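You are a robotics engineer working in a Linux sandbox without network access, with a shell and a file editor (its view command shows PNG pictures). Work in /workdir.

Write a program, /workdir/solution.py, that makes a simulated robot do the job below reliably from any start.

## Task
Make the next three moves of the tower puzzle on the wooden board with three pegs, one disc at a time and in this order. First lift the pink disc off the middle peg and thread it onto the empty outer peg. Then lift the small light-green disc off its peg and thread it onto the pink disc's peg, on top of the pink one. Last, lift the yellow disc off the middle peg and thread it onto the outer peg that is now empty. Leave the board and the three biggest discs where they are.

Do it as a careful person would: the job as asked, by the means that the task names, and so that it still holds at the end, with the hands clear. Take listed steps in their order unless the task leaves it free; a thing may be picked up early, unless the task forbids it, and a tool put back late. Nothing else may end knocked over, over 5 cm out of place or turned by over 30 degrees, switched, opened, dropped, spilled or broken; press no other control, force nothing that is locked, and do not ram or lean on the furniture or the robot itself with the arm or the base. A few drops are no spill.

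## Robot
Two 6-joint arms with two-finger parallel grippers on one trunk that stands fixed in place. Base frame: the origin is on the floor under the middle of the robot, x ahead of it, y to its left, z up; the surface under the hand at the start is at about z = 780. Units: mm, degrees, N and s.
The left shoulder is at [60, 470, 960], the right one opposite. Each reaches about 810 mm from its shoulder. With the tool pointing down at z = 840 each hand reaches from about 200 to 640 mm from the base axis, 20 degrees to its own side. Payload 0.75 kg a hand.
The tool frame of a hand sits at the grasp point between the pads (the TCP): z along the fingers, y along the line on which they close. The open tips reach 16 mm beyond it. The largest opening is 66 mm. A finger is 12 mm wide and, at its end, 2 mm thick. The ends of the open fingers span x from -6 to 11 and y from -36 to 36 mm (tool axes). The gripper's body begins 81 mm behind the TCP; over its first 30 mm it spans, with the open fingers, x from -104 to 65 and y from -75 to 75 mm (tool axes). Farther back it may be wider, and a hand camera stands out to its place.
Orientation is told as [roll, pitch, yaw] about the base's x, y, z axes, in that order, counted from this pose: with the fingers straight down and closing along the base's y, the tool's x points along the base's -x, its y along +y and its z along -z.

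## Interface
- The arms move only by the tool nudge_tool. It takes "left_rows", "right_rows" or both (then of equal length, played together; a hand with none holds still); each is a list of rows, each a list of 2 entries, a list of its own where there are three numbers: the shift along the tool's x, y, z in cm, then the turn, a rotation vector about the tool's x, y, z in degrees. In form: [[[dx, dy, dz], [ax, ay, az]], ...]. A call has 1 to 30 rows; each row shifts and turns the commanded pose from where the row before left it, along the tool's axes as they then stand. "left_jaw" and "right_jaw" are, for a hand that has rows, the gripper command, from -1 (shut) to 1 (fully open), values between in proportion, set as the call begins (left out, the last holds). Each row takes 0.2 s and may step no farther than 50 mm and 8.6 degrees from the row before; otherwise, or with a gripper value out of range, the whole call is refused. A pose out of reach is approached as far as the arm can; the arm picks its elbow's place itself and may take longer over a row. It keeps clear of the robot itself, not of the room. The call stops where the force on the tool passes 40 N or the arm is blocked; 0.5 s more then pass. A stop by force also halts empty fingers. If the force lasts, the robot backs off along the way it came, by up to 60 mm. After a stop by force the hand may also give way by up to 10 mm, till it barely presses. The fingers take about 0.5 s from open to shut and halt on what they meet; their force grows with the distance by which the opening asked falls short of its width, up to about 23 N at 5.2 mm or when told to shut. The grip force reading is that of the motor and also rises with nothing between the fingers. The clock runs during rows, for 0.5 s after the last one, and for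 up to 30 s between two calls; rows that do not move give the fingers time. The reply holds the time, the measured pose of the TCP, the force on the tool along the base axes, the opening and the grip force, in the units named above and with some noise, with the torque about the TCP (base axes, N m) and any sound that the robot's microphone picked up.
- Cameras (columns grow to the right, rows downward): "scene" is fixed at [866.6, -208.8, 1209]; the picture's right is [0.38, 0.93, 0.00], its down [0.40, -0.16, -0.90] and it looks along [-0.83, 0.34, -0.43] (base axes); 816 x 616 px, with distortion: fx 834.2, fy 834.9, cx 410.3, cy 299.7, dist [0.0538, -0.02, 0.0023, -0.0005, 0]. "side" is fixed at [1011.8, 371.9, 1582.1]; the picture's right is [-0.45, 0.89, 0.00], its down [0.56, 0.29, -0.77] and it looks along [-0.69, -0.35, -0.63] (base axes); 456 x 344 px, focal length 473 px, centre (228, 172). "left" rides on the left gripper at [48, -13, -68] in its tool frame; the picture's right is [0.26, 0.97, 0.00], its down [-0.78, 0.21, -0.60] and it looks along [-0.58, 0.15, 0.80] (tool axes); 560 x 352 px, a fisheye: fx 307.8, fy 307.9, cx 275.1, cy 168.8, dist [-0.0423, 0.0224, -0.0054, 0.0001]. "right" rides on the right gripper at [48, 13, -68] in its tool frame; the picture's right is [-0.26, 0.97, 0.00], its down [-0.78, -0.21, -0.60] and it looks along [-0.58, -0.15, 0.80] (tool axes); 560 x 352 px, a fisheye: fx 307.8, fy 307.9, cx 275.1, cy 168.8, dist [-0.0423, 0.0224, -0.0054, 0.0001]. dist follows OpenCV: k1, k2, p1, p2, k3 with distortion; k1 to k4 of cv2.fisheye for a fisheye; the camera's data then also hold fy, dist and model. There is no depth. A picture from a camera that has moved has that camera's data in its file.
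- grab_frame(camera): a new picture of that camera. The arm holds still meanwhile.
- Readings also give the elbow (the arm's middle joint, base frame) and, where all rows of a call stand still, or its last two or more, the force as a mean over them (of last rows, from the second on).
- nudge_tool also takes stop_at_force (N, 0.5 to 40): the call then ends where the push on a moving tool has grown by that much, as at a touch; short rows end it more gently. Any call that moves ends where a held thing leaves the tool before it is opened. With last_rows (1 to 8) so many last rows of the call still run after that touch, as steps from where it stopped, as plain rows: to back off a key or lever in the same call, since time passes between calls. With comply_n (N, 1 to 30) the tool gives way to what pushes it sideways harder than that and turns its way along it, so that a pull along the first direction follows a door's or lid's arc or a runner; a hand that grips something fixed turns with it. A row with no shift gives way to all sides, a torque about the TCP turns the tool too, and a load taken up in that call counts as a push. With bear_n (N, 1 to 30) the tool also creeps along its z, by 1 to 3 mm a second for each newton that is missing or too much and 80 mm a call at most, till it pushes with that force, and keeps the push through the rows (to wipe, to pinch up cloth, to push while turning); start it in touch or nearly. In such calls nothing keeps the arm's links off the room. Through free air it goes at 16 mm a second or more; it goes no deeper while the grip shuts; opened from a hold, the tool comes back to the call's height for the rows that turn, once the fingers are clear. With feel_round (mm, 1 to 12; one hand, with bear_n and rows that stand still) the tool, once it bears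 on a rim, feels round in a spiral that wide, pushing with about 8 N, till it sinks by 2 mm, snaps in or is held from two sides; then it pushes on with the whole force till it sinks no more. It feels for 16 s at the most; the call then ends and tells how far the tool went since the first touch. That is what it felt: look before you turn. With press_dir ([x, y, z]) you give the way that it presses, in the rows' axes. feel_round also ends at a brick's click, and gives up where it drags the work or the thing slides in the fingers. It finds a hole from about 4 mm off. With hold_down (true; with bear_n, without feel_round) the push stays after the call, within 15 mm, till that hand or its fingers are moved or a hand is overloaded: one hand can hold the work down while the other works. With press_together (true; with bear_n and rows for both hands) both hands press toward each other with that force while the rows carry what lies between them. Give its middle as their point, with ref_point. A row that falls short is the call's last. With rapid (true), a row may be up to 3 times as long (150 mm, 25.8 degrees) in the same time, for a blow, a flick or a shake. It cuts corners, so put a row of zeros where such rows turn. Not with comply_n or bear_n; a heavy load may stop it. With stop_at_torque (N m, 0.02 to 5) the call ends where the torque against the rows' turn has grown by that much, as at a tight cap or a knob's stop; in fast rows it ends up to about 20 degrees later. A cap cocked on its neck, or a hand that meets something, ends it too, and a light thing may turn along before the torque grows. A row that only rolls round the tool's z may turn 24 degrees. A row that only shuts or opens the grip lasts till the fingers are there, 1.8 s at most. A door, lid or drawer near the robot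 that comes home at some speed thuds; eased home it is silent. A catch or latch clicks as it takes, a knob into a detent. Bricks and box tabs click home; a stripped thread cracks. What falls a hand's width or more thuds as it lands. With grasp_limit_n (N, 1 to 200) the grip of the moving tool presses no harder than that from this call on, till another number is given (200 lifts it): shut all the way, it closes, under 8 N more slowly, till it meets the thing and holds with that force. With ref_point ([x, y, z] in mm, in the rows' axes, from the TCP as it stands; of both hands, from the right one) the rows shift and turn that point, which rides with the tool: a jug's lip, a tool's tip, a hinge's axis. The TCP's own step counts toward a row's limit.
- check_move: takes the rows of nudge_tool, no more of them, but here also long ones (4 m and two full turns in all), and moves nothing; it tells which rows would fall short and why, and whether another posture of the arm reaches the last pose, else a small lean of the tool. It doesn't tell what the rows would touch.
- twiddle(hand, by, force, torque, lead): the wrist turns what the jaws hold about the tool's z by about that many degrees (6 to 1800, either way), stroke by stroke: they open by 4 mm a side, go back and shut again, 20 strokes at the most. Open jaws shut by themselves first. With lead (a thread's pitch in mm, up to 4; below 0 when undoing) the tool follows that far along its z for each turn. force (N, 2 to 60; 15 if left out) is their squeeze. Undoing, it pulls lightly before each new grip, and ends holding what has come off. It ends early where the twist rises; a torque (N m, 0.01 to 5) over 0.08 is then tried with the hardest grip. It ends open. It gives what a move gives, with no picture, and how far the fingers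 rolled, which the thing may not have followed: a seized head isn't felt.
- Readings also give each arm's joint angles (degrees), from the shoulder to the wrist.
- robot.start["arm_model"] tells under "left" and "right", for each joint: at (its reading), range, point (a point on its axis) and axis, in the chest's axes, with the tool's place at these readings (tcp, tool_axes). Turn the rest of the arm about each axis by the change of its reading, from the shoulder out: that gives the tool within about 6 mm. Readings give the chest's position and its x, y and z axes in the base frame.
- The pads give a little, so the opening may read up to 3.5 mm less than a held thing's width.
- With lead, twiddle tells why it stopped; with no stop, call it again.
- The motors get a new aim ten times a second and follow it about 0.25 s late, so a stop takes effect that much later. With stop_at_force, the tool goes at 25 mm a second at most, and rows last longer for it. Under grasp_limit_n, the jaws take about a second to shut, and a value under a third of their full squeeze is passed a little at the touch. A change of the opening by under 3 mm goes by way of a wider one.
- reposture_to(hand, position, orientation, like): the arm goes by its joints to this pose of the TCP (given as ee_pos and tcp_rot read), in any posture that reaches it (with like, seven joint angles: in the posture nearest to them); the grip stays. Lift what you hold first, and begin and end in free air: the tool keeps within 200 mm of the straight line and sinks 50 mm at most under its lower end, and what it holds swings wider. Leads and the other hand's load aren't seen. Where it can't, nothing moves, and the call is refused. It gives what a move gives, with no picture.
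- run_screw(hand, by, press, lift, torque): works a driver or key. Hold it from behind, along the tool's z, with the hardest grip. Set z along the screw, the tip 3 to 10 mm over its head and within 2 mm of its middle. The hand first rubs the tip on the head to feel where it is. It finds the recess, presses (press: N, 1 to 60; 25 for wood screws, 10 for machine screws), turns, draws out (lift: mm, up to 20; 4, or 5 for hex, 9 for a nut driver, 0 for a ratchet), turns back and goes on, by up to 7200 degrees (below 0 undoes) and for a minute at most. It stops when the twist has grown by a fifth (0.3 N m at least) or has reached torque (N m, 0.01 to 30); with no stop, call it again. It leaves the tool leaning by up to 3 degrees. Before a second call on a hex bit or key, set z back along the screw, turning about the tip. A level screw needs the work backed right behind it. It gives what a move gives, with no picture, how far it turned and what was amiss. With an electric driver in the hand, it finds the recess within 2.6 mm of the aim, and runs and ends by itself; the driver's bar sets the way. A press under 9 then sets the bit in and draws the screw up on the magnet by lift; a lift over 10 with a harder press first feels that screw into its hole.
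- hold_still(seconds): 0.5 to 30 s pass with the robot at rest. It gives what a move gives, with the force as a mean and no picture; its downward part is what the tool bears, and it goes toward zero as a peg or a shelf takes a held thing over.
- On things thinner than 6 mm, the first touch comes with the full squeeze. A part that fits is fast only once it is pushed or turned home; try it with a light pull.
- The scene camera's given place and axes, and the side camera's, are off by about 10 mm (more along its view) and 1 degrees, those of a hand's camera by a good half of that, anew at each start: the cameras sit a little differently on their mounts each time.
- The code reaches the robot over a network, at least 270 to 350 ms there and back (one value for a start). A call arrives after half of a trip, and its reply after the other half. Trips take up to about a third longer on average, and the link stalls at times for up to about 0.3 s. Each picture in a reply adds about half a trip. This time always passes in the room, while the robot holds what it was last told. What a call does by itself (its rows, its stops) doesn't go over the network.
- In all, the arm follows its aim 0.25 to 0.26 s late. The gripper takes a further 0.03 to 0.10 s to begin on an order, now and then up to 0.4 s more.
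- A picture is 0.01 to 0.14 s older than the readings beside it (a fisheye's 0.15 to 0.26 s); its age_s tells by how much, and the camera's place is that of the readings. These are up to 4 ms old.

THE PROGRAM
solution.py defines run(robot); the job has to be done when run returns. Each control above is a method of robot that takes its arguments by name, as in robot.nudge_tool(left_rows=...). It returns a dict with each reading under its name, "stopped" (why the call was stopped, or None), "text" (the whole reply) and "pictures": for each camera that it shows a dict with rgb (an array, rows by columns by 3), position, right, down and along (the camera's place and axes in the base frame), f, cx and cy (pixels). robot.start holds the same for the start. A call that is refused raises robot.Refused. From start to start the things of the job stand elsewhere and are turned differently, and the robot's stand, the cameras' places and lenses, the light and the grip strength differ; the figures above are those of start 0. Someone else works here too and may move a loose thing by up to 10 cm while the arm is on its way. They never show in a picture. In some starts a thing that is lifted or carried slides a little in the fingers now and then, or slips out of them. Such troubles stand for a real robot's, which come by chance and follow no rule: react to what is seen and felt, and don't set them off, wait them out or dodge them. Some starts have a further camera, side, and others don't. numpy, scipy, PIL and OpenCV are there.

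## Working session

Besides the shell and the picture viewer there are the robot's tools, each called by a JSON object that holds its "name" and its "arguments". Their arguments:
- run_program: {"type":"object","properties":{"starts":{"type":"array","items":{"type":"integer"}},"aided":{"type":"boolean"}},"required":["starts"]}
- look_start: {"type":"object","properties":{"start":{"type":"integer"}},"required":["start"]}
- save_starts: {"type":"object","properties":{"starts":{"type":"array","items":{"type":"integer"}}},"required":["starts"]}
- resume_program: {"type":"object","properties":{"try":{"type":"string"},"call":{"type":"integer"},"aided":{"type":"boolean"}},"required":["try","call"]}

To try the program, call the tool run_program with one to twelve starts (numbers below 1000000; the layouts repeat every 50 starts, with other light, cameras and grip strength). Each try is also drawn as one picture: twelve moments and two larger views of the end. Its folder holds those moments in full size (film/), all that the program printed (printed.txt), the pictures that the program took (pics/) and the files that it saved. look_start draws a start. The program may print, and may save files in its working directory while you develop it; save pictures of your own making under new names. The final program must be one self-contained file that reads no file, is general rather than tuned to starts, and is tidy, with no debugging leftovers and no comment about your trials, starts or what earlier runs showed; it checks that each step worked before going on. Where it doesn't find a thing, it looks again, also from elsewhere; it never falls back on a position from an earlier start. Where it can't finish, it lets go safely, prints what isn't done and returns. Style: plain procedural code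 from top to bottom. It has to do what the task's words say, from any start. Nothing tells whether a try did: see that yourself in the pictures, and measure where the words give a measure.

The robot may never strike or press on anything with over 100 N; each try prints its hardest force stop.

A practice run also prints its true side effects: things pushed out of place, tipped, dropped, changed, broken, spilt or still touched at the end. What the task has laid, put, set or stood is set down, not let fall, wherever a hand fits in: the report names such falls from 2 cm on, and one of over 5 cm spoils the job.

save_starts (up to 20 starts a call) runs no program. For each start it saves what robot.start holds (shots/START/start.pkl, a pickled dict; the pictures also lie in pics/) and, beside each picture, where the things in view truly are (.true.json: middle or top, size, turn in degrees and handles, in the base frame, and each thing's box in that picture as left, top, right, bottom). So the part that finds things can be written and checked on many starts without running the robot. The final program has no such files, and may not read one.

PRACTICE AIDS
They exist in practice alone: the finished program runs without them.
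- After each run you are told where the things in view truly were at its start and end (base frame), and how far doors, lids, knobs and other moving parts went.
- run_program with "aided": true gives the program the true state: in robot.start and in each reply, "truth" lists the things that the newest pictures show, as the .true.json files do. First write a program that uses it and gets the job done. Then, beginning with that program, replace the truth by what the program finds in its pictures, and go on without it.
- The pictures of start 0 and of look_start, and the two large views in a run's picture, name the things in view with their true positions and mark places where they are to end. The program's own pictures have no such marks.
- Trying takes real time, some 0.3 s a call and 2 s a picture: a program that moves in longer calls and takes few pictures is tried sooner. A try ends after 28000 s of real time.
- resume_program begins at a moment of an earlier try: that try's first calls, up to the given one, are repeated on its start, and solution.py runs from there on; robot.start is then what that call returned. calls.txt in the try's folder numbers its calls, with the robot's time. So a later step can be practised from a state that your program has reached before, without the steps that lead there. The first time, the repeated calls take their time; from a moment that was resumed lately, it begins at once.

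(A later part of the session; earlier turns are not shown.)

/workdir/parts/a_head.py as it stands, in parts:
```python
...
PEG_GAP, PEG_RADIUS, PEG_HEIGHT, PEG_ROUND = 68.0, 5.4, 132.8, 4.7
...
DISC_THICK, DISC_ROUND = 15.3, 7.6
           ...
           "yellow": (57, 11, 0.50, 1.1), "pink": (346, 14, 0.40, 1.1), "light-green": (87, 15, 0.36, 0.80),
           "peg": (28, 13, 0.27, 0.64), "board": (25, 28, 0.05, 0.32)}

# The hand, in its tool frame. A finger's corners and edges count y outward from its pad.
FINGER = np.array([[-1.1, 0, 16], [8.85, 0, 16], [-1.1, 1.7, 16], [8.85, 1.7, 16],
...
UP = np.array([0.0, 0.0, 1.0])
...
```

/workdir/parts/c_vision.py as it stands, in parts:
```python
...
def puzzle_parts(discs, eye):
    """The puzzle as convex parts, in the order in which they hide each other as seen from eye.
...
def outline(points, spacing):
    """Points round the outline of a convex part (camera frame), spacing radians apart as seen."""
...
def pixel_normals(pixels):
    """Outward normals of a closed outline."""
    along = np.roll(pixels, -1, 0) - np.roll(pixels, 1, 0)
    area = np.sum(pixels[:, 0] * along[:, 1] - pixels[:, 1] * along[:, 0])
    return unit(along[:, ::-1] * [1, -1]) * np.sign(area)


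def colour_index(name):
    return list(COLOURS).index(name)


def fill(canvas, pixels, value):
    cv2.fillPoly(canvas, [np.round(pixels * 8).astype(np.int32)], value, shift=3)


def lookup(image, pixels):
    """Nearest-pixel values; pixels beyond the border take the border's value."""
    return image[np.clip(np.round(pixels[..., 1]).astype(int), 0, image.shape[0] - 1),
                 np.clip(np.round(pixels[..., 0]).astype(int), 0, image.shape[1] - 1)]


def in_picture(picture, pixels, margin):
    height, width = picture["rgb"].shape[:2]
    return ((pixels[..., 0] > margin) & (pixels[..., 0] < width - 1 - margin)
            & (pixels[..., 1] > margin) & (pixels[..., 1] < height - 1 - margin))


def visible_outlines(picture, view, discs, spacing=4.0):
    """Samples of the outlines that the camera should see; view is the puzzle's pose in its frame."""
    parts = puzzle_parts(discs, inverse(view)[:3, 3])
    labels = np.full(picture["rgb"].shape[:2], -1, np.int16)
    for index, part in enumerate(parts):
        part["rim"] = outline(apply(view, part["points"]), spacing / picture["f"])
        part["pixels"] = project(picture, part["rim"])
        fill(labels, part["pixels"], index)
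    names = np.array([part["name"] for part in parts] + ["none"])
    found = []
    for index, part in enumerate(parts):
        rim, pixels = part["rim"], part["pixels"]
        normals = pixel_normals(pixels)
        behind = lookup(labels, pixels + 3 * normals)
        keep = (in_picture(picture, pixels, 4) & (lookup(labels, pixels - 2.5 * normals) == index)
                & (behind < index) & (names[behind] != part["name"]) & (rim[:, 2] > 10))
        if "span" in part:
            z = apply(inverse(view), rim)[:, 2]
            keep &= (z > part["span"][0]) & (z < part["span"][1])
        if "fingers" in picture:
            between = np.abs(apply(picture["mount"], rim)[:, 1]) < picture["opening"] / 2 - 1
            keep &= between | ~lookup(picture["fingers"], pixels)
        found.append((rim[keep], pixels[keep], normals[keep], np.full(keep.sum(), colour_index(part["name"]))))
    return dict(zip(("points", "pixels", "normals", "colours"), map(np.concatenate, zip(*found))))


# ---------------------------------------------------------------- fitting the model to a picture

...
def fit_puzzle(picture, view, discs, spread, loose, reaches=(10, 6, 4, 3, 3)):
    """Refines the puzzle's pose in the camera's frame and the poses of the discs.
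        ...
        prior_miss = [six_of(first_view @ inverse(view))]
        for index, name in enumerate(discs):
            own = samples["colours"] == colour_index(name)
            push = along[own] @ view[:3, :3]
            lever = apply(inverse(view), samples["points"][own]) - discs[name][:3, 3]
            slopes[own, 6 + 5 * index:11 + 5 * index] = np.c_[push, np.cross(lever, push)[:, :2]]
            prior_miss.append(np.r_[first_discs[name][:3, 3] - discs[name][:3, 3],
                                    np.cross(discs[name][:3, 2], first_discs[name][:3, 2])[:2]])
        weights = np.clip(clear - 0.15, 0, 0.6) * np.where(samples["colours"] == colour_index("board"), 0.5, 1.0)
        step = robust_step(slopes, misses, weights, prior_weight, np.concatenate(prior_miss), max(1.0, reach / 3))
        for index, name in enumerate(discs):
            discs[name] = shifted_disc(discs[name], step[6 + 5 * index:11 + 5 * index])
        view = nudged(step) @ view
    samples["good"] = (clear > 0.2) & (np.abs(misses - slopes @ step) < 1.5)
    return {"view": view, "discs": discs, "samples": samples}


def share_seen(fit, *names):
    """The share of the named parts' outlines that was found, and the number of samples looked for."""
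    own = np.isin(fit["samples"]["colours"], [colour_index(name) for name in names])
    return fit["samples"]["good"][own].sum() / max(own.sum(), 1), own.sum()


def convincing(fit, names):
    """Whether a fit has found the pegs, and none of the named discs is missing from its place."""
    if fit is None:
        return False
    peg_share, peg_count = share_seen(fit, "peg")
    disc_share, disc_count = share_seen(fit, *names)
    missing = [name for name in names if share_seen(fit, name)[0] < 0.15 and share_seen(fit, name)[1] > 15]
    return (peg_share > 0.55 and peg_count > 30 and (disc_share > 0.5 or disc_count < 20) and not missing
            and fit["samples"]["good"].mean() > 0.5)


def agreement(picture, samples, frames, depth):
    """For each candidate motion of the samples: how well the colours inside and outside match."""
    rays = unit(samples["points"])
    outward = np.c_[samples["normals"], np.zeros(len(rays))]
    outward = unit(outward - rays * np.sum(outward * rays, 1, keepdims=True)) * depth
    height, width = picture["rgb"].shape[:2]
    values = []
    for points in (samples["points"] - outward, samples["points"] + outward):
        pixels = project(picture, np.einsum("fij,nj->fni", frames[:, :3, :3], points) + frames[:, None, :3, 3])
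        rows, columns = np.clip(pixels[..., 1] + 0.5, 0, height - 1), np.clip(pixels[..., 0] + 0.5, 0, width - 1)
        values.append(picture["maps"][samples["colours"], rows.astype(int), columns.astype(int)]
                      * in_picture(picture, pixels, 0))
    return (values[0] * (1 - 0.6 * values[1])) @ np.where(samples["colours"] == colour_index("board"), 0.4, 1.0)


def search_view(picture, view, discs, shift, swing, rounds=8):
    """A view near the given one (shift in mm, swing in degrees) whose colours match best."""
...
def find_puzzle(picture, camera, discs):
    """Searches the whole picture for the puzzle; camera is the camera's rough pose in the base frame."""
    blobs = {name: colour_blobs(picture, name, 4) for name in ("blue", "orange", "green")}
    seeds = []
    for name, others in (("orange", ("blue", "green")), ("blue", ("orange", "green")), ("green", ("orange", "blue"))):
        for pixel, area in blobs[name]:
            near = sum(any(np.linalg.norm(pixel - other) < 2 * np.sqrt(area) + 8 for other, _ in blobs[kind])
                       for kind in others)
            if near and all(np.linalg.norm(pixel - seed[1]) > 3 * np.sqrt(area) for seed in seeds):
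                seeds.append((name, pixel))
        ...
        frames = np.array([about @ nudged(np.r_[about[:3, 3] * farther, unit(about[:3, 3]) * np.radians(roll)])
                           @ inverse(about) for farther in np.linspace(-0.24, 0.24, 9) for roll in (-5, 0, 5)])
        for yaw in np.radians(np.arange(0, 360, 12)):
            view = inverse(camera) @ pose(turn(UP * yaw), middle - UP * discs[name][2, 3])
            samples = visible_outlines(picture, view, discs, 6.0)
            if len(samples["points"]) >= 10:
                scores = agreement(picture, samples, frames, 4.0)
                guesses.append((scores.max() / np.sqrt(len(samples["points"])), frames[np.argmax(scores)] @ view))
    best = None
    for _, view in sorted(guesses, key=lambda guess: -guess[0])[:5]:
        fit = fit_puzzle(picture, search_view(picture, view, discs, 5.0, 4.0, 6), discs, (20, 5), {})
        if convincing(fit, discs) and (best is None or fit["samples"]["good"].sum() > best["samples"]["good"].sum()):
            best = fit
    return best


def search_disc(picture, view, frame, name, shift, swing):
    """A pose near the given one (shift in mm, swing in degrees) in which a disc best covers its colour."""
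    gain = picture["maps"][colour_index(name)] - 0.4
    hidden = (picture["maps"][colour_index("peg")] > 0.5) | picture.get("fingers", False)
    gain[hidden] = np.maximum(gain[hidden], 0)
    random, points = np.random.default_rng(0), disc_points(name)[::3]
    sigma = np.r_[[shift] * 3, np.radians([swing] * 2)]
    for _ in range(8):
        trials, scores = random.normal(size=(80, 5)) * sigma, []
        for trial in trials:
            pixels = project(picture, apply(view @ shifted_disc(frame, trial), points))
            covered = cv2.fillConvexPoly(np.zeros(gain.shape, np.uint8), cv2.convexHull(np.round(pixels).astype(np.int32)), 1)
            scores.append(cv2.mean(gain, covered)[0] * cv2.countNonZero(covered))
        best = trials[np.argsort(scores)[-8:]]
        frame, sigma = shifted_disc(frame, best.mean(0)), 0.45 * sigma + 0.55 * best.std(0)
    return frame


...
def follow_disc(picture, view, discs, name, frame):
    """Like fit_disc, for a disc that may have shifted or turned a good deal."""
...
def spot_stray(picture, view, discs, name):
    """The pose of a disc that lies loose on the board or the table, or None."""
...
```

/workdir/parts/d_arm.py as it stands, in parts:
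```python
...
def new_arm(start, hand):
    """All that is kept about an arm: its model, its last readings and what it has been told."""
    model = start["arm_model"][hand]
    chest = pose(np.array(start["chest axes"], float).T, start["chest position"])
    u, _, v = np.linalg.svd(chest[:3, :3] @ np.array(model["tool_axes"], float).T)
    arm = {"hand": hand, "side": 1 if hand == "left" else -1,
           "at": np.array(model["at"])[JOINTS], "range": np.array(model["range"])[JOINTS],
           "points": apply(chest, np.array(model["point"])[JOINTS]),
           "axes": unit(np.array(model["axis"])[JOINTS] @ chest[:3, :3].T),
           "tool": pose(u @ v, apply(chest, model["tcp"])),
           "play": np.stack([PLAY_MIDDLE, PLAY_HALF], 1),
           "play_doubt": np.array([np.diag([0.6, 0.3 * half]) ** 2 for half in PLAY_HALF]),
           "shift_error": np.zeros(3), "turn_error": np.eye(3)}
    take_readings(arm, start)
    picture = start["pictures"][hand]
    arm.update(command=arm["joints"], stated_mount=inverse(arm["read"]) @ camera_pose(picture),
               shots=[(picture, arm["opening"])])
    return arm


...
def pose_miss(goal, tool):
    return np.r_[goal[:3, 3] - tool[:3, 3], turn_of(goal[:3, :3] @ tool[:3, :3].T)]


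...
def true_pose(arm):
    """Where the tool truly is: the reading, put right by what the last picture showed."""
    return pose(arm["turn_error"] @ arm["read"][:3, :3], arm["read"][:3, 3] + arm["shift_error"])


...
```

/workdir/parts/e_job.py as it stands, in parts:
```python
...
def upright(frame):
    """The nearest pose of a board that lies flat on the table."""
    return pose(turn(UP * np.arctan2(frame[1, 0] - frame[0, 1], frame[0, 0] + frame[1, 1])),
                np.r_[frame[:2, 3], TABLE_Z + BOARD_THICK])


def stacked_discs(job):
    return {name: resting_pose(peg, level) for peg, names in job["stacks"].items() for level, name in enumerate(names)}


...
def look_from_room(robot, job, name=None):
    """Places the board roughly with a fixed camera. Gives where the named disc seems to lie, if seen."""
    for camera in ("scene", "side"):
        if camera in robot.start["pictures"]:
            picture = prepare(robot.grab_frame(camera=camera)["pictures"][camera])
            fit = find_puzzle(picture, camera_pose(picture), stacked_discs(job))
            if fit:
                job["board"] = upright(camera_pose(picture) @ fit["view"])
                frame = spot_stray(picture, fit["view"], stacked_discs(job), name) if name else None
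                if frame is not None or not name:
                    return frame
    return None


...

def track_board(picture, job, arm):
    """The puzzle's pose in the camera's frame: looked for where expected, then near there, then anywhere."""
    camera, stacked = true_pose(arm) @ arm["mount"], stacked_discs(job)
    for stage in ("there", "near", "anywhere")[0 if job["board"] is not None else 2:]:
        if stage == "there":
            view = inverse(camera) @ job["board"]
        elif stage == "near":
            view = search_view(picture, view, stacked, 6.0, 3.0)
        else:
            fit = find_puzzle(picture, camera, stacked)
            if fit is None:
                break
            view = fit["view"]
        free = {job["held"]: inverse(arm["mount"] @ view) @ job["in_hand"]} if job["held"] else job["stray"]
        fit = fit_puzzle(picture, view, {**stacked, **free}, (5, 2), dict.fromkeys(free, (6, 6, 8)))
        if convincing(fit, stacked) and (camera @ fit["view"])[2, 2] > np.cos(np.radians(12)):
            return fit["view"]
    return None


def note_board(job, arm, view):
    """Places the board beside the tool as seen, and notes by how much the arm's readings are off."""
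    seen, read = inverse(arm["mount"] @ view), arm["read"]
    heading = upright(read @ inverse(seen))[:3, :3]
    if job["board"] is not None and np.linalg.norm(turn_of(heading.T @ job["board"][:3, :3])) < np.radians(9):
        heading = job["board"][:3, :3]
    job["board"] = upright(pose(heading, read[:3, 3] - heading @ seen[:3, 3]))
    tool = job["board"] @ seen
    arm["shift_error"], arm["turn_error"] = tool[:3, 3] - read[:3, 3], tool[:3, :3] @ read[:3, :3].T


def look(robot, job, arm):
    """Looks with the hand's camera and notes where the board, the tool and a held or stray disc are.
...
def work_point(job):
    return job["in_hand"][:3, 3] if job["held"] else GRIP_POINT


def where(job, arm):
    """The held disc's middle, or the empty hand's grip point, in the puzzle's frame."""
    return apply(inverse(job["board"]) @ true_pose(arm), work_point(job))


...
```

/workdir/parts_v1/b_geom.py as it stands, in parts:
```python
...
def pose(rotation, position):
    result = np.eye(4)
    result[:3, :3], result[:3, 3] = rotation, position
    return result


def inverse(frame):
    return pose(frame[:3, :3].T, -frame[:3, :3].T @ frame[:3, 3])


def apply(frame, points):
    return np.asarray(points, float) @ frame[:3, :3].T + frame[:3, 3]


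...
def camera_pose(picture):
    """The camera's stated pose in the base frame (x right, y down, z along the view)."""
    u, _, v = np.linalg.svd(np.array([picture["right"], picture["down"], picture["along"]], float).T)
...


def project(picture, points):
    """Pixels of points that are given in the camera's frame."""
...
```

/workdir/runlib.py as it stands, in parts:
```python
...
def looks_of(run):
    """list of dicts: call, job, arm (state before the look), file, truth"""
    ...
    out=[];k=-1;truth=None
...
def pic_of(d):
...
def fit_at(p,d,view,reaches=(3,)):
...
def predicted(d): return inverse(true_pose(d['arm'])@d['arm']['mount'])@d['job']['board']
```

View /workdir/dbg/z.png

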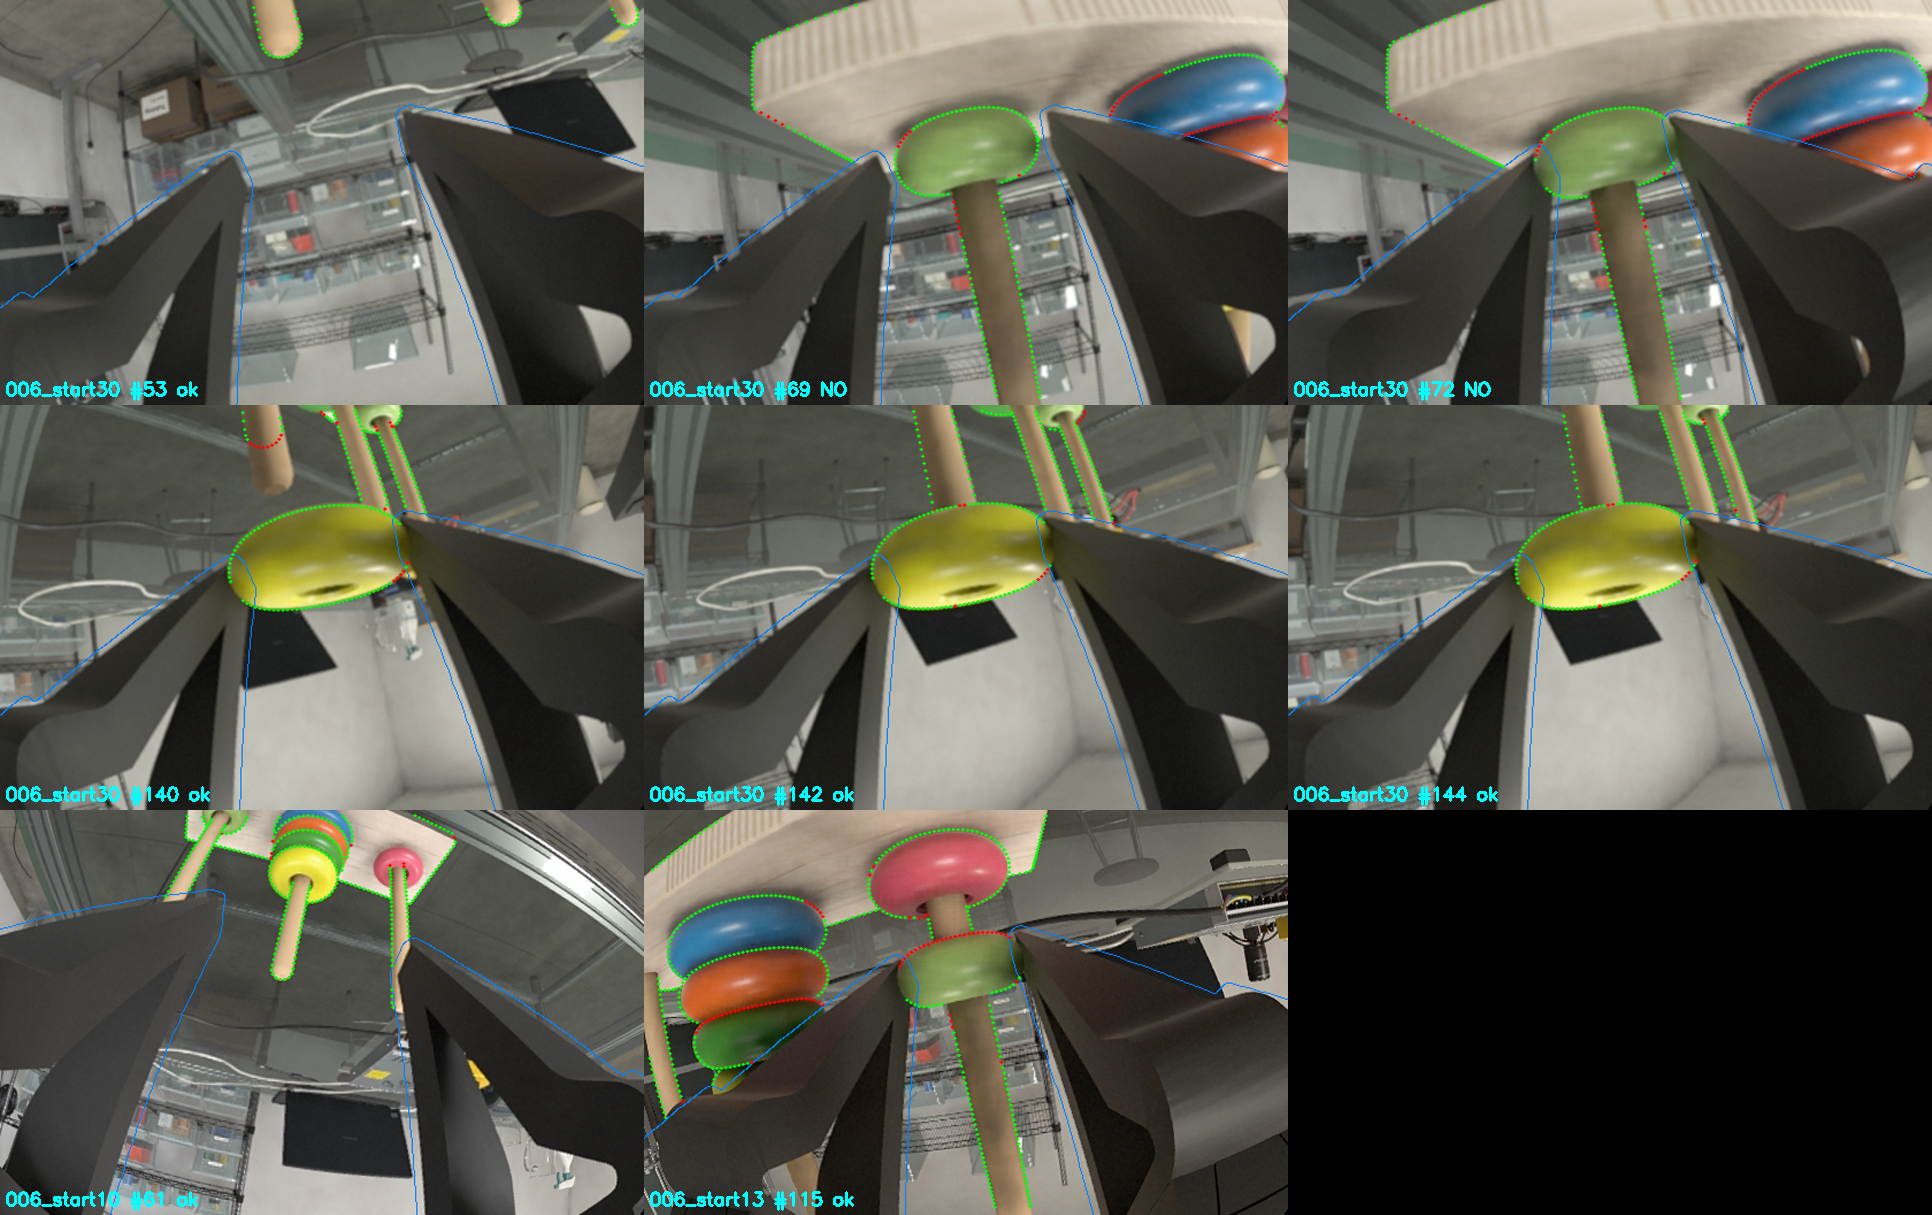

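```bash
cd /workdir && python3 - <<'E'
s=open('parts/c_vision.py').read()
old=s[s.index('def visible_outlines'):s.index('# ---------------------------------------------------------------- fitting the model')]
new='''def draw_parts(picture, view, discs, spacing):
    """The parts with their outlines, and a map of the part that each pixel should show (-1 for none).

    view is the puzzle's pose in the camera's frame.
    """
    parts = puzzle_parts(discs, inverse(view)[:3, 3])
    labels = np.full(picture["rgb"].shape[:2], -1, np.int16)
    for index, part in enumerate(parts):
        part["rim"] = outline(apply(view, part["points"]), spacing / picture["f"])
        part["pixels"] = project(picture, part["rim"])
        fill(labels, part["pixels"], index)
    return parts, labels


def visible_outlines(picture, view, discs, spacing=4.0):
    """Samples of the outlines that the camera should see, each with its colour and its worth."""
    parts, labels = draw_parts(picture, view, discs, spacing)
    names = np.array([part["name"] for part in parts] + ["none"])
    found = []
    for index, part in enumerate(parts):
        name, rim, pixels = part["name"], part["rim"], part["pixels"]
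        normals, z = pixel_normals(pixels), apply(inverse(view), rim)[:, 2]
        behind = lookup(labels, pixels + 3 * normals)
        keep = (in_picture(picture, pixels, 4) & (lookup(labels, pixels - 2.5 * normals) == index)
                & (behind < index) & (names[behind] != name) & (rim[:, 2] > 10))
        worth = np.full(len(rim), 0.5 if name == "board" else 1.0)
        if name == "peg":
            keep &= (z > part["span"][0]) & (z < part["span"][1])
            worth[z > PEG_HEIGHT - 2.5] = TIP_WORTH
        elif name in discs:
            # An underside close over another disc mirrors it and shows no true edge.
            centre = discs[name][:3, 3]
            if any(0 < np.linalg.norm(centre - frame[:3, 3]) < 32 and frame[2, 3] < centre[2] for frame in discs.values()):
                keep &= z > centre[2] - 0.4 * DISC_THICK
        if "fingers" in picture:
            between = np.abs(apply(picture["mount"], rim)[:, 1]) < picture["opening"] / 2 - 1
            keep &= between | ~lookup(picture["fingers"], pixels)
        found.append((rim[keep], pixels[keep], normals[keep], np.full(keep.sum(), colour_index(name)), worth[keep]))
    return dict(zip(("points", "pixels", "normals", "colours", "worth"), map(np.concatenate, zip(*found))))


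def colour_shares(picture, view, discs):
    """For each disc that should be in sight: the share of its area in the picture that has its colour."""
    parts, labels = draw_parts(picture, view, discs, 8.0)
    labels[picture.get("fingers", False)] = -1
    shown = {part["name"]: picture["maps"][colour_index(part["name"])][labels == index]
             for index, part in enumerate(parts) if part["name"] in discs}
    return {name: values.mean() for name, values in shown.items() if len(values) > 150}


'''
s=s.replace(old,new)
s=s.replace('''np.clip(clear - 0.15, 0, 0.6) * np.where(samples["colours"] == colour_index("board"), 0.5, 1.0)''','''np.clip(clear - 0.15, 0, 0.6) * np.minimum(samples["worth"], 1)''')
s=s.replace('''(values[0] * (1 - 0.6 * values[1])) @ np.where(samples["colours"] == colour_index("board"), 0.4, 1.0)''','''(values[0] * (1 - 0.6 * values[1])) @ samples["worth"]''')
old=s[s.index('def convincing'):s.index('def agreement')]
new='''def credit(picture, fit, stacked):
    """How well a fit bears out the board, the pegs and the stacked discs; 0 if it is not to be trusted."""
    if fit is None:
        return 0
    samples = fit["samples"]
    own = np.isin(samples["colours"], [colour_index(name) for name in ("board", "peg", *stacked)])
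    good, worth = samples["good"][own], samples["worth"][own]
    tips = good[worth == TIP_WORTH]
    peg_share, peg_count = share_seen(fit, "peg")
    if peg_share < 0.65 or peg_count < 20 or good.mean() < 0.6 or (len(tips) > 3 and tips.mean() < 0.5):
        return 0
    shares = colour_shares(picture, fit["view"], fit["discs"])
    return max(worth @ np.where(good, 1, -1.5), 1) if all(shares.get(name, 1) > 0.3 for name in stacked) else 0


'''
s=s.replace(old,new)
old=s[s.index('    best = None\n    for _, view in sorted(guesses'):s.index('def search_disc')]
new='''    fits = [fit_puzzle(picture, search_view(picture, view, discs, 5.0, 4.0, 6), discs, (20, 5), {})
            for _, view in sorted(guesses, key=lambda guess: -guess[0])[:5]]
    return best_view(picture, fits, discs)


def best_view(picture, fits, stacked):
    """The view of the fit with the most credit, or None if none has any."""
    credits = [credit(picture, fit, stacked) for fit in fits]
    return fits[np.argmax(credits)]["view"] if any(credits) else None


'''
s=s.replace(old,new)
s=s.replace('''    """Searches the whole picture for the puzzle; camera is the camera's rough pose in the base frame."""''','''    """Searches the whole picture for the puzzle. Gives its pose in the camera's frame, or None.

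    camera is the camera's rough pose in the base frame.
    """''')
open('parts/c_vision.py','w').write(s)

s=open('parts/a_head.py').read()
s=s.replace('''# The hand, in its''','''TIP_WORTH = 3.0

# The hand, in its''').replace('''0.05, 0.32)}

TIP''','''0.05, 0.32)}
TIP''')
open('parts/a_head.py','w').write(s)

s=open('parts/e_job.py').read()
old=s[s.index('def track_board'):s.index('def note_board')]
new='''def track_board(picture, job, arm):
    """The puzzle's pose in the camera's frame: looked for where expected, then near there, then anywhere."""
    camera, stacked = true_pose(arm) @ arm["mount"], stacked_discs(job)

    def fit_from(view, doubt):
        free = {job["held"]: inverse(arm["mount"] @ view) @ job["in_hand"]} if job["held"] else job["stray"]
        fit = fit_puzzle(picture, view, {**stacked, **free}, (doubt, 0.4 * doubt), dict.fromkeys(free, (6, 6, 8)))
        return fit if fit and (camera @ fit["view"])[2, 2] > np.cos(np.radians(15)) else None

    view = None
    if job["board"] is not None:
        expected, way = inverse(camera) @ job["board"], pose_miss(arm["read"], arm["read_when_seen"])
        doubt = min(2 + 0.03 * np.linalg.norm(way[:3]) + 0.1 * np.degrees(np.linalg.norm(way[3:])), 10)
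        fit = fit_from(expected, doubt)
        if credit(picture, fit, stacked) and share_seen(fit, "peg")[0] > (0.8 if doubt < 4 else 0.94):
            return fit["view"]
        near = fit_from(search_view(picture, expected, stacked, 6.0, 3.0), 8)
        fits = [fit, near] + [fit_from(found["view"] @ pose(np.eye(3), UP * lift), 8)
                              for found in (fit, near) if found for lift in (-16, -8, 0, 8, 16)]
        view = best_view(picture, fits, stacked)
    if view is None:
        view = find_puzzle(picture, camera, stacked)
        view = None if view is None else best_view(picture, [fit_from(view, 5)], stacked)
    return view


'''
s=s.replace(old,new)
s=s.replace('''tool[:3, :3] @ read[:3, :3].T

''','''tool[:3, :3] @ read[:3, :3].T
    arm["read_when_seen"] = read

''')
old=s[s.index('            fit = find_puzzle(picture, camera_pose(picture)'):s.index('                if frame is not None or not name')]
s=s.replace(old,'''            view = find_puzzle(picture, camera_pose(picture), stacked_discs(job))
            if view is not None:
                job["board"] = upright(camera_pose(picture) @ view)
                frame = spot_stray(picture, view, stacked_discs(job), name) if name else None
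''')
open('parts/e_job.py','w').write(s)
s=open('parts/d_arm.py').read()
s=s.replace('''    arm.update(command=arm["joints"], stated_mount''','''    arm.update(command=arm["joints"], read_when_seen=np.eye(4), stated_mount''')
open('parts/d_arm.py','w').write(s)
E
cat > mkref.py <<'E'
# reference views for the logged looks
exec(open('/workdir/runlib.py').read())
out=[]
for run in sys.argv[1:]:
    Ls=looks_of(run); last={}
    for d in Ls:
        arm=d['arm']; arm.setdefault('read_when_seen',last.get(arm['hand'],np.eye(4))); last[arm['hand']]=arm['read']
        if d['job']['board'] is None: continue
        p=pic_of(d); t=time.time(); v=track_board(p,d['job'],arm); t=time.time()-t
        T={x['name']:x for x in d['truth'] or []}
        if v is None: print(run,d['call'],'NONE %.1fs'%t); continue
        f=fit_at(p,d,v,(4,3,3)); v=f['view']; d['ref']=v; out.append(d)
        w=work_point(d['job']); at=apply(inverse(arm['mount']@v),w); was=apply(inverse(arm['mount']@predicted(d)),w)
        sh=colour_shares(p,v,f['discs']); tips=f['samples']['good'][f['samples']['worth']==TIP_WORTH]
        h=d['job']['held']; ds=follow_disc(p,v,stacked_discs(d['job']),h,inverse(arm['mount']@v)@d['job']['in_hand'])[0] if h else 1
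        if np.abs(at-was).max()>4 or t>0.5 or min(sh.values(),default=1)<0.6 or ds<0.85 or (len(tips) and tips.mean()<0.8): print(run[5:],d['call'],at.round(1),(at-was).round(1),'%.1fs'%t,'p%.2f'%share_seen(f,'peg')[0],'tips %d/%d'%(tips.sum(),len(tips)),'D%.2f'%ds,{k:round(float(x),2) for k,x in sh.items() if x<0.6})
pickle.dump(out,open('refs.pkl','wb')); print(len(out))
E
python3 mkref.py runs/006_start*
```

```text
006_start10 4 [-90.4 -28.9 182.2] [ -3.7 -24.1   1.1] 0.8s p0.99 tips 8/8 D1.00 {'green': 0.6}
006_start10 5 [-90.5 -29.1 182.5] [-0.2 -0.1  0.2] 0.1s p0.95 tips 8/8 D1.00 {'yellow': 0.43}
006_start10 13 [-1.  -0.2 87.5] [-0.7  0.3 -0.7] 0.1s p0.99 tips 12/12 D1.00 {'green': 0.6}
006_start10 58 [  7.5  69.  149.4] [5.  1.3 3.3] 0.0s p0.99 tips 8/8 D1.00 {}
006_start10 61 [-85.4  -3.1 175.5] [ 1.5  3.5 -2.4] 0.0s p0.98 tips 5/5 D1.00 {'green': 0.59}
006_start10 62 [-85.4  -3.2 175.5] [-0.1 -0.1 -0.1] 0.1s p0.98 tips 6/6 D1.00 {'green': 0.6}
006_start10 64 [-82.7  -2.  178.9] [1.  0.4 0.1] 0.0s p0.99 tips 5/5 D1.00 {'green': 0.59}
006_start10 68 [-81.7 126.6 187.9] [2.5 0.2 1.5] 0.0s p1.00 tips 4/4 D1.00 {'green': 0.57}
006_start10 70 [ -93.8 -118.7  174.3] [-5.4  2.1 -2.5] 0.0s p0.96 tips 4/4 D1.00 {}
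006_start10 87 [  1.3 -67.9   8.6] [ 0.3 -0.1  0.2] 0.1s p0.95 tips 0/0 D1.00 {'orange': 0.34}
006_start10 89 [  0.6 -68.9   9.3] [-0.2 -0.2  0.4] 0.1s p0.95 tips 0/0 D1.00 {'orange': 0.43}
006_start10 93 [ -0.1 -68.    7.5] [-0.1 -0.  -0.2] 0.1s p0.91 tips 0/0 D0.94 {'orange': 0.6}
006_start10 104 [ -0.3 -68.6 137.9] [ 0.2 -0.   1.7] 0.1s p0.99 tips 7/7 D1.00 {'green': 0.55}
006_start10 123 [-0.5 68.  22.9] [-1.2 -0.3 -0.5] 0.0s p1.00 tips 0/0 D1.00 {'green': 0.5}
006_start10 126 [  4.8  68.4 155.9] [5.6 0.6 3.2] 0.0s p1.00 tips 19/19 D1.00 {}
006_start10 128 [-83.7  -2.8 178. ] [ 2.7  2.9 -2.4] 0.0s p0.95 tips 5/5 D1.00 {'pink': 0.33, 'green': 0.59}
runs/006_start10 129 NONE 1.4s
runs/006_start10 176 NONE 0.0s
006_start13 5 [-83.7  -8.1 183.8] [ 0.1 -0.3  0.1] 0.1s p0.95 tips 7/7 D1.00 {'yellow': 0.41}
runs/006_start13 53 NONE 2.1s
006_start13 66 [-90.4   0.3 180.3] [-3.6  1.7  1. ] 0.1s p0.96 tips 7/7 D1.00 {'green': 0.55}
006_start13 76 [  1.3 -69.6  26. ] [-0.2 -0.6 -0.2] 0.1s p0.97 tips 0/0 D1.00 {'green': 0.38}
006_start13 81 [ -0.8 -68.3   7.8] [ 0.  -0.2  0.1] 0.1s p0.98 tips 0/0 D1.00 {'pink': 0.59}
006_start13 83 [ -0.5 -68.1   7.8] [-0.5 -0.1  0.2] 0.1s p0.95 tips 0/0 D0.58 {'pink': 0.58}
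006_start13 86 [  0.3 -67.8  38.1] [-0.   0.7  0. ] 0.1s p0.97 tips 0/0 D1.00 {'green': 0.53}
006_start13 88 [  0.3 -67.2  63.3] [0.2 0.3 0.1] 0.1s p0.98 tips 7/7 D1.00 {'green': 0.56}
006_start13 113 [-0.7 67.5 56. ] [ 0.  -0.2  0.1] 0.1s p0.99 tips 0/0 D0.87 {'green': 0.57}
006_start13 115 [ 1.3 67.9 34.3] [ 0.3  0.1 -0.1] 0.1s p0.95 tips 0/0 D0.77 {'yellow': 0.59, 'green': 0.41}
runs/006_start13 118 NONE 2.3s
runs/006_start13 124 NONE 1.6s
runs/006_start13 125 NONE 1.6s
006_start13 161 [  0.3 -69.1  72. ] [-0.2 -0.3 -0.3] 0.1s p0.97 tips 8/8 D0.98 {'pink': 0.54}
006_start13 163 [  0.9 -69.1  45.3] [ 0.  -0.6 -0.3] 0.1s p0.96 tips 0/0 D0.95 {'pink': 0.57, 'light-green': 0.6, 'green': 0.57}
runs/006_start13 165 NONE 1.8s
006_start13 167 [  1.  -69.1   7.8] [ 0.5 -0.2  0.2] 0.1s p0.95 tips 0/0 D0.90 {'pink': 0.58, 'light-green': 0.42}
006_start3 4 [-96.6  15.2 173.3] [-30.4  18.2  -5.7] 0.8s p0.98 tips 8/8 D1.00 {}
006_start3 5 [-96.9  14.7 173.6] [ 0.  -0.6  0.5] 0.1s p0.97 tips 9/9 D1.00 {'yellow': 0.4}
006_start3 32 [ 16.1 117.6 201.3] [15.7 49.9 43.2] 0.5s p0.93 tips 0/1 D1.00 {}
runs/006_start3 33 NONE 0.6s
runs/006_start3 34 NONE 0.6s
runs/006_start3 37 NONE 0.5s
006_start3 38 [  5.5  64.5 173.8] [ 5.1 -3.5 16.8] 0.5s p1.00 tips 0/0 D1.00 {}
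runs/006_start3 39 NONE 0.5s
runs/006_start3 44 NONE 0.5s
runs/006_start3 45 NONE 0.6s
runs/006_start3 46 NONE 0.6s
runs/006_start3 49 NONE 0.6s
runs/006_start3 50 NONE 0.6s
runs/006_start3 51 NONE 0.6s
runs/006_start3 54 NONE 0.6s
runs/006_start3 55 NONE 0.6s
runs/006_start3 56 NONE 0.6s
runs/006_start3 59 NONE 0.4s
runs/006_start3 60 NONE 0.4s
006_start3 61 [  6.5  70.8 179.7] [ 7.5  3.2 21.2] 0.4s p1.00 tips 0/0 D1.00 {}
runs/006_start3 65 NONE 0.6s
runs/006_start3 66 NONE 0.6s
006_start3 67 [  7.7  72.4 177. ] [ 7.6  5.1 18.8] 0.6s p1.00 tips 0/0 D1.00 {}
006_start3 70 [  6.1  65.3 175.5] [ 5.  -3.6 16.7] 0.6s p1.00 tips 0/0 D1.00 {}
006_start3 71 [  5.9  65.2 175.9] [ 4.9 -3.7 17.1] 0.6s p1.00 tips 0/0 D0.99 {}
runs/006_start3 72 NONE 0.5s
006_start30 5 [-70.   -9.5 179.7] [13.9 -5.9  1. ] 0.0s p1.00 tips 8/8 D1.00 {'blue': 0.49, 'green': 0.54}
006_start30 6 [-69.9  -9.2 179.9] [0.3 0.3 0.2] 0.0s p0.95 tips 8/8 D1.00 {'blue': 0.49, 'green': 0.53, 'yellow': 0.38}
006_start30 30 [  0.5  67.6 145.8] [ 0.2 -0.2  0.2] 0.1s p1.00 tips 7/7 D1.00 {'green': 0.55}
006_start30 40 [-0.  66.7 17.3] [ 0.4  0.1 -0.3] 0.1s p0.99 tips 0/0 D1.00 {'orange': 0.58}
006_start30 46 [ -3.5  70.1 152.1] [-1.5 -1.1  0.5] 0.0s p0.98 tips 10/10 D1.00 {'green': 0.55}
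006_start30 48 [-83.3  -6.2 183.1] [ 1.4 -1.4 -3.2] 0.1s p0.96 tips 3/3 D1.00 {'green': 0.52}
006_start30 49 [-83.3  -6.4 183.1] [ 0.  -0.2 -0.1] 0.1s p0.94 tips 4/4 D1.00 {'green': 0.52}
006_start30 61 [  0.6 -69.1  26.1] [-0.   1.6  0.6] 0.1s p0.96 tips 0/0 D1.00 {'pink': 0.57, 'green': 0.46}
006_start30 69 [  0.5 -68.8   8.3] [-0.   0.2  0.2] 0.1s p0.92 tips 0/0 D1.00 {'pink': 0.44}
006_start30 70 [  0.7 -68.5   8.4] [0.2 0.4 0.3] 0.1s p0.92 tips 0/0 D1.00 {'pink': 0.47}
006_start30 72 [ -0.3 -68.4   7.4] [-0.3 -0.4 -0.2] 0.1s p0.92 tips 0/0 D0.94 {'pink': 0.57}
006_start30 92 [  0.8  68.2 128.6] [ 0.2  0.4 -0.1] 0.1s p0.99 tips 8/8 D1.00 {'green': 0.52}
006_start30 100 [ 1.9 67.6 33.6] [-0.1  0.   0.1] 0.1s p1.00 tips 0/0 D1.00 {'green': 0.54}
006_start30 103 [ 1.4 66.4 23. ] [ 0.   0.3 -0. ] 0.1s p0.99 tips 0/0 D0.97 {'green': 0.3}
006_start30 110 [-85.2  -7.7 180.3] [ 1.  -3.9 -3.9] 0.1s p0.95 tips 5/5 D1.00 {'pink': 0.32, 'green': 0.53}
runs/006_start30 111 NONE 1.9s
006_start30 115 [  1.1   2.  159.3] [0.  4.2 2.4] 0.0s p1.00 tips 21/21 D1.00 {}
006_start30 140 [ -4.3 -62.2 153.5] [-5.5  6.2 -5.2] 0.6s p0.98 tips 9/9 D0.97 {}
006_start30 142 [  0.8 -68.8 138.2] [ 0.6  1.  -8.8] 0.1s p0.98 tips 0/0 D0.92 {}
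006_start30 144 [  0.  -70.7 137.8] [ -0.3  -1.2 -11.8] 0.7s p0.98 tips 0/0 D0.93 {}
006_start30 150 [  0.7 -66.4 100. ] [0.3 1.1 0.7] 0.1s p0.94 tips 13/13 D0.93 {'pink': 0.46}
006_start30 152 [ -1.1 -69.9  71.1] [0.4 0.7 0.4] 0.1s p0.98 tips 9/9 D0.91 {'pink': 0.5}
006_start30 154 [  0.2 -66.9  44.7] [0.1 0.6 0.2] 0.1s p0.99 tips 6/6 D0.91 {'pink': 0.47, 'green': 0.49}
006_start30 156 [  1.5 -66.6  20.8] [-0.6  0.   0.7] 0.1s p0.91 tips 0/0 D1.00 {'green': 0.54}
006_start30 158 [  1.  -67.9   9.3] [-1.2  0.1  0.4] 0.1s p0.90 tips 0/0 D0.96 {'green': 0.46}
006_start30 160 [  1.6 -67.1   9.6] [ 0.  0. -0.] 0.1s p0.90 tips 0/0 D0.95 {'green': 0.45}
006_start30 162 [  0.1 -68.    7.7] [-0.2 -0.  -0.2] 0.1s p0.90 tips 0/0 D1.00 {'green': 0.47}
006_start30 165 [ -1.5 -71.8 148.1] [-0.7 -3.7 -4.5] 0.0s p0.98 tips 10/10 D1.00 {}
006_start30 168 [-34.  185.5 180. ] [ 1.  -8.   5.1] 0.1s p0.96 tips 7/7 D1.00 {}
230
```

```bash
cd /workdir && wc -l parts/*.py && cat parts/a_head.py parts/b_geom.py
```

```text
   50 parts/a_head.py
   74 parts/b_geom.py
  499 parts/c_vision.py
  291 parts/d_arm.py
  380 parts/e_job.py
  131 parts/z_dev.py
 1425 total
"""Three moves of the tower puzzle, guided by the camera on the working hand.

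The pegs are longer than the fingers, so the hand works leaning. A model of the puzzle is fitted
to the outlines in each picture; that tells where the fingers and the held disc are in relation
to the pegs, whatever the arm's own readings say. Units are mm and degrees.
"""
import cv2
import numpy as np
from scipy.spatial.transform import Rotation

# The puzzle. Its frame has the origin at the foot of the middle peg, z up and y along the row of
# pegs; the pegs are numbered -1, 0 and 1 along y, and the light-green disc begins on peg -1.
PEG_GAP, PEG_RADIUS, PEG_HEIGHT, PEG_ROUND = 68.0, 5.4, 132.8, 4.7
BOARD_HALF, BOARD_THICK, BOARD_CORNER = (39.5, 100.2), 12.0, 3.0
DISC_THICK, DISC_ROUND = 15.3, 7.6
DISC_RADIUS = {"blue": 28.8, "orange": 26.7, "green": 24.3, "yellow": 21.9, "pink": 19.6, "light-green": 17.2}
TABLE_Z = 780.0
OVER_PEGS = PEG_HEIGHT + 25.0

# The job: what the pegs bear at first, from the bottom up, and each move's disc and peg.
FIRST_STACKS = {-1: ("light-green",), 0: ("blue", "orange", "green", "yellow", "pink"), 1: ()}
MOVES = (("pink", 1), ("light-green", 1), ("yellow", -1))
ATTEMPTS = 8

# Colours: middle and half width of the hue, least and greatest saturation.
COLOURS = {"blue": (208, 20, 0.42, 1.1), "orange": (15, 10, 0.62, 1.1), "green": (122, 22, 0.42, 1.1),
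           "yellow": (57, 11, 0.50, 1.1), "pink": (346, 14, 0.40, 1.1), "light-green": (87, 15, 0.36, 0.80),
           "peg": (28, 13, 0.27, 0.64), "board": (25, 28, 0.05, 0.32)}
TIP_WORTH = 3.0

# The hand, in its tool frame. A finger's corners and edges count y outward from its pad.
FINGER = np.array([[-1.1, 0, 16], [8.85, 0, 16], [-1.1, 1.7, 16], [8.85, 1.7, 16],
                   [-23.5, 5.9, -50], [22.4, 5.9, -50], [-23.5, 29.9, -50], [22.4, 29.9, -50]])
FINGER_ROOT = np.array([[x, y, z] for x in (-25, 22) for y, z in ((8, -50), (26, -38), (40, -50), (40, -80), (8, -80))])
FINGER_EDGES = ((0, 1, 0.15, 0.85, 8), (0, 4, 0.03, 1.0, 30), (3, 7, 0.03, 0.7, 24))
HAND_BOXES = (((-25, 37), (-75, 75), (-111, -81)), ((35, 65), (-28, 28), (-105, -75)),
              ((-25, 25), (-30, 30), (-220, -111)), ((-104, -90), (-23, 23), (-135, -95)),
              ((-90, -75), (-23, 23), (-135, -101)), ((-75, -25), (-23, 23), (-135, -109)))
GRIP_POINT = np.array([4.8, 0.0, 10.8])
FULL_OPENING = 66.0
TOOL_DOWN = np.diag([-1.0, 1.0, -1.0])
UP = np.array([0.0, 0.0, 1.0])

# The arm. A joint comes to rest beside its command: by about PLAY_MIDDLE, less or plus PLAY_HALF
# after a forward or a backward move (degrees; both are corrected from the readings as it goes).
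JOINTS = [0, 1, 3, 4, 5, 6]
PLAY_MIDDLE = np.array([0.0, 0.7, -0.2, -0.15, 0.3, 0.1])
PLAY_HALF = np.array([0.15, 1.2, 0.57, 0.22, 0.21, 0.2])
UPPER_ARM, FOREARM, WRIST_LENGTH, WRIST_REACH = 306.0, 300.0, 200.0, 597.0
PLATFORM_FRONT, PLATFORM_TOP = 172.0, 834.0


# ---------------------------------------------------------------- poses and cameras

def turn(vector):
    """Rotation matrix of a rotation vector in radians."""
    return cv2.Rodrigues(np.asarray(vector, float))[0]


def turn_of(matrix):
    """Rotation vector, in radians, of a rotation matrix."""
    return Rotation.from_matrix(matrix).as_rotvec()


def pose(rotation, position):
    result = np.eye(4)
    result[:3, :3], result[:3, 3] = rotation, position
    return result


def inverse(frame):
    return pose(frame[:3, :3].T, -frame[:3, :3].T @ frame[:3, 3])


def apply(frame, points):
    return np.asarray(points, float) @ frame[:3, :3].T + frame[:3, 3]


def nudged(six):
    """The small motion made of a shift (mm) and a rotation vector (radians)."""
    return pose(turn(six[3:6]), six[:3])


def six_of(frame):
    return np.r_[frame[:3, 3], turn_of(frame[:3, :3])]


def unit(vectors):
    return vectors / (np.linalg.norm(vectors, axis=-1, keepdims=True) + 1e-12)


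def camera_pose(picture):
    """The camera's stated pose in the base frame (x right, y down, z along the view)."""
    u, _, v = np.linalg.svd(np.array([picture["right"], picture["down"], picture["along"]], float).T)
    return pose(u @ v, picture["position"])


def project(picture, points):
    """Pixels of points that are given in the camera's frame."""
    k = picture.get("dist", np.zeros(5))
    x, y, z = points[..., 0], points[..., 1], points[..., 2]
    if picture.get("model") == "fisheye":
        r = np.hypot(x, y) + 1e-9
        t = np.minimum(np.arctan2(r, z), 1.5)
        t2 = t * t
        scale = t * (1 + t2 * (k[0] + t2 * (k[1] + t2 * (k[2] + t2 * k[3])))) / r
        a, b = x * scale, y * scale
    else:
        z = np.maximum(z, 0.8 * np.hypot(x, y) + 1e-9)
        x, y = x / z, y / z
        r2 = x * x + y * y
        scale = 1 + r2 * (k[0] + r2 * (k[1] + r2 * k[4]))
        a = x * scale + 2 * k[2] * x * y + k[3] * (r2 + 2 * x * x)
        b = y * scale + k[2] * (r2 + 2 * y * y) + 2 * k[3] * x * y
    return np.stack([picture["f"] * a + picture["cx"], picture.get("fy", picture["f"]) * b + picture["cy"]], -1)


def pixel_ray(picture, pixel):
    """Unit direction, in the camera's frame, that a pixel looks along."""
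    slope = np.zeros(2)
    for _ in range(25):
        miss = (np.asarray(pixel) - project(picture, np.r_[slope, 1.0])) / picture["f"]
        slope += miss * (1 + 0.5 * slope @ slope if picture.get("model") == "fisheye" else 1)
    return unit(np.r_[slope, 1.0])
```

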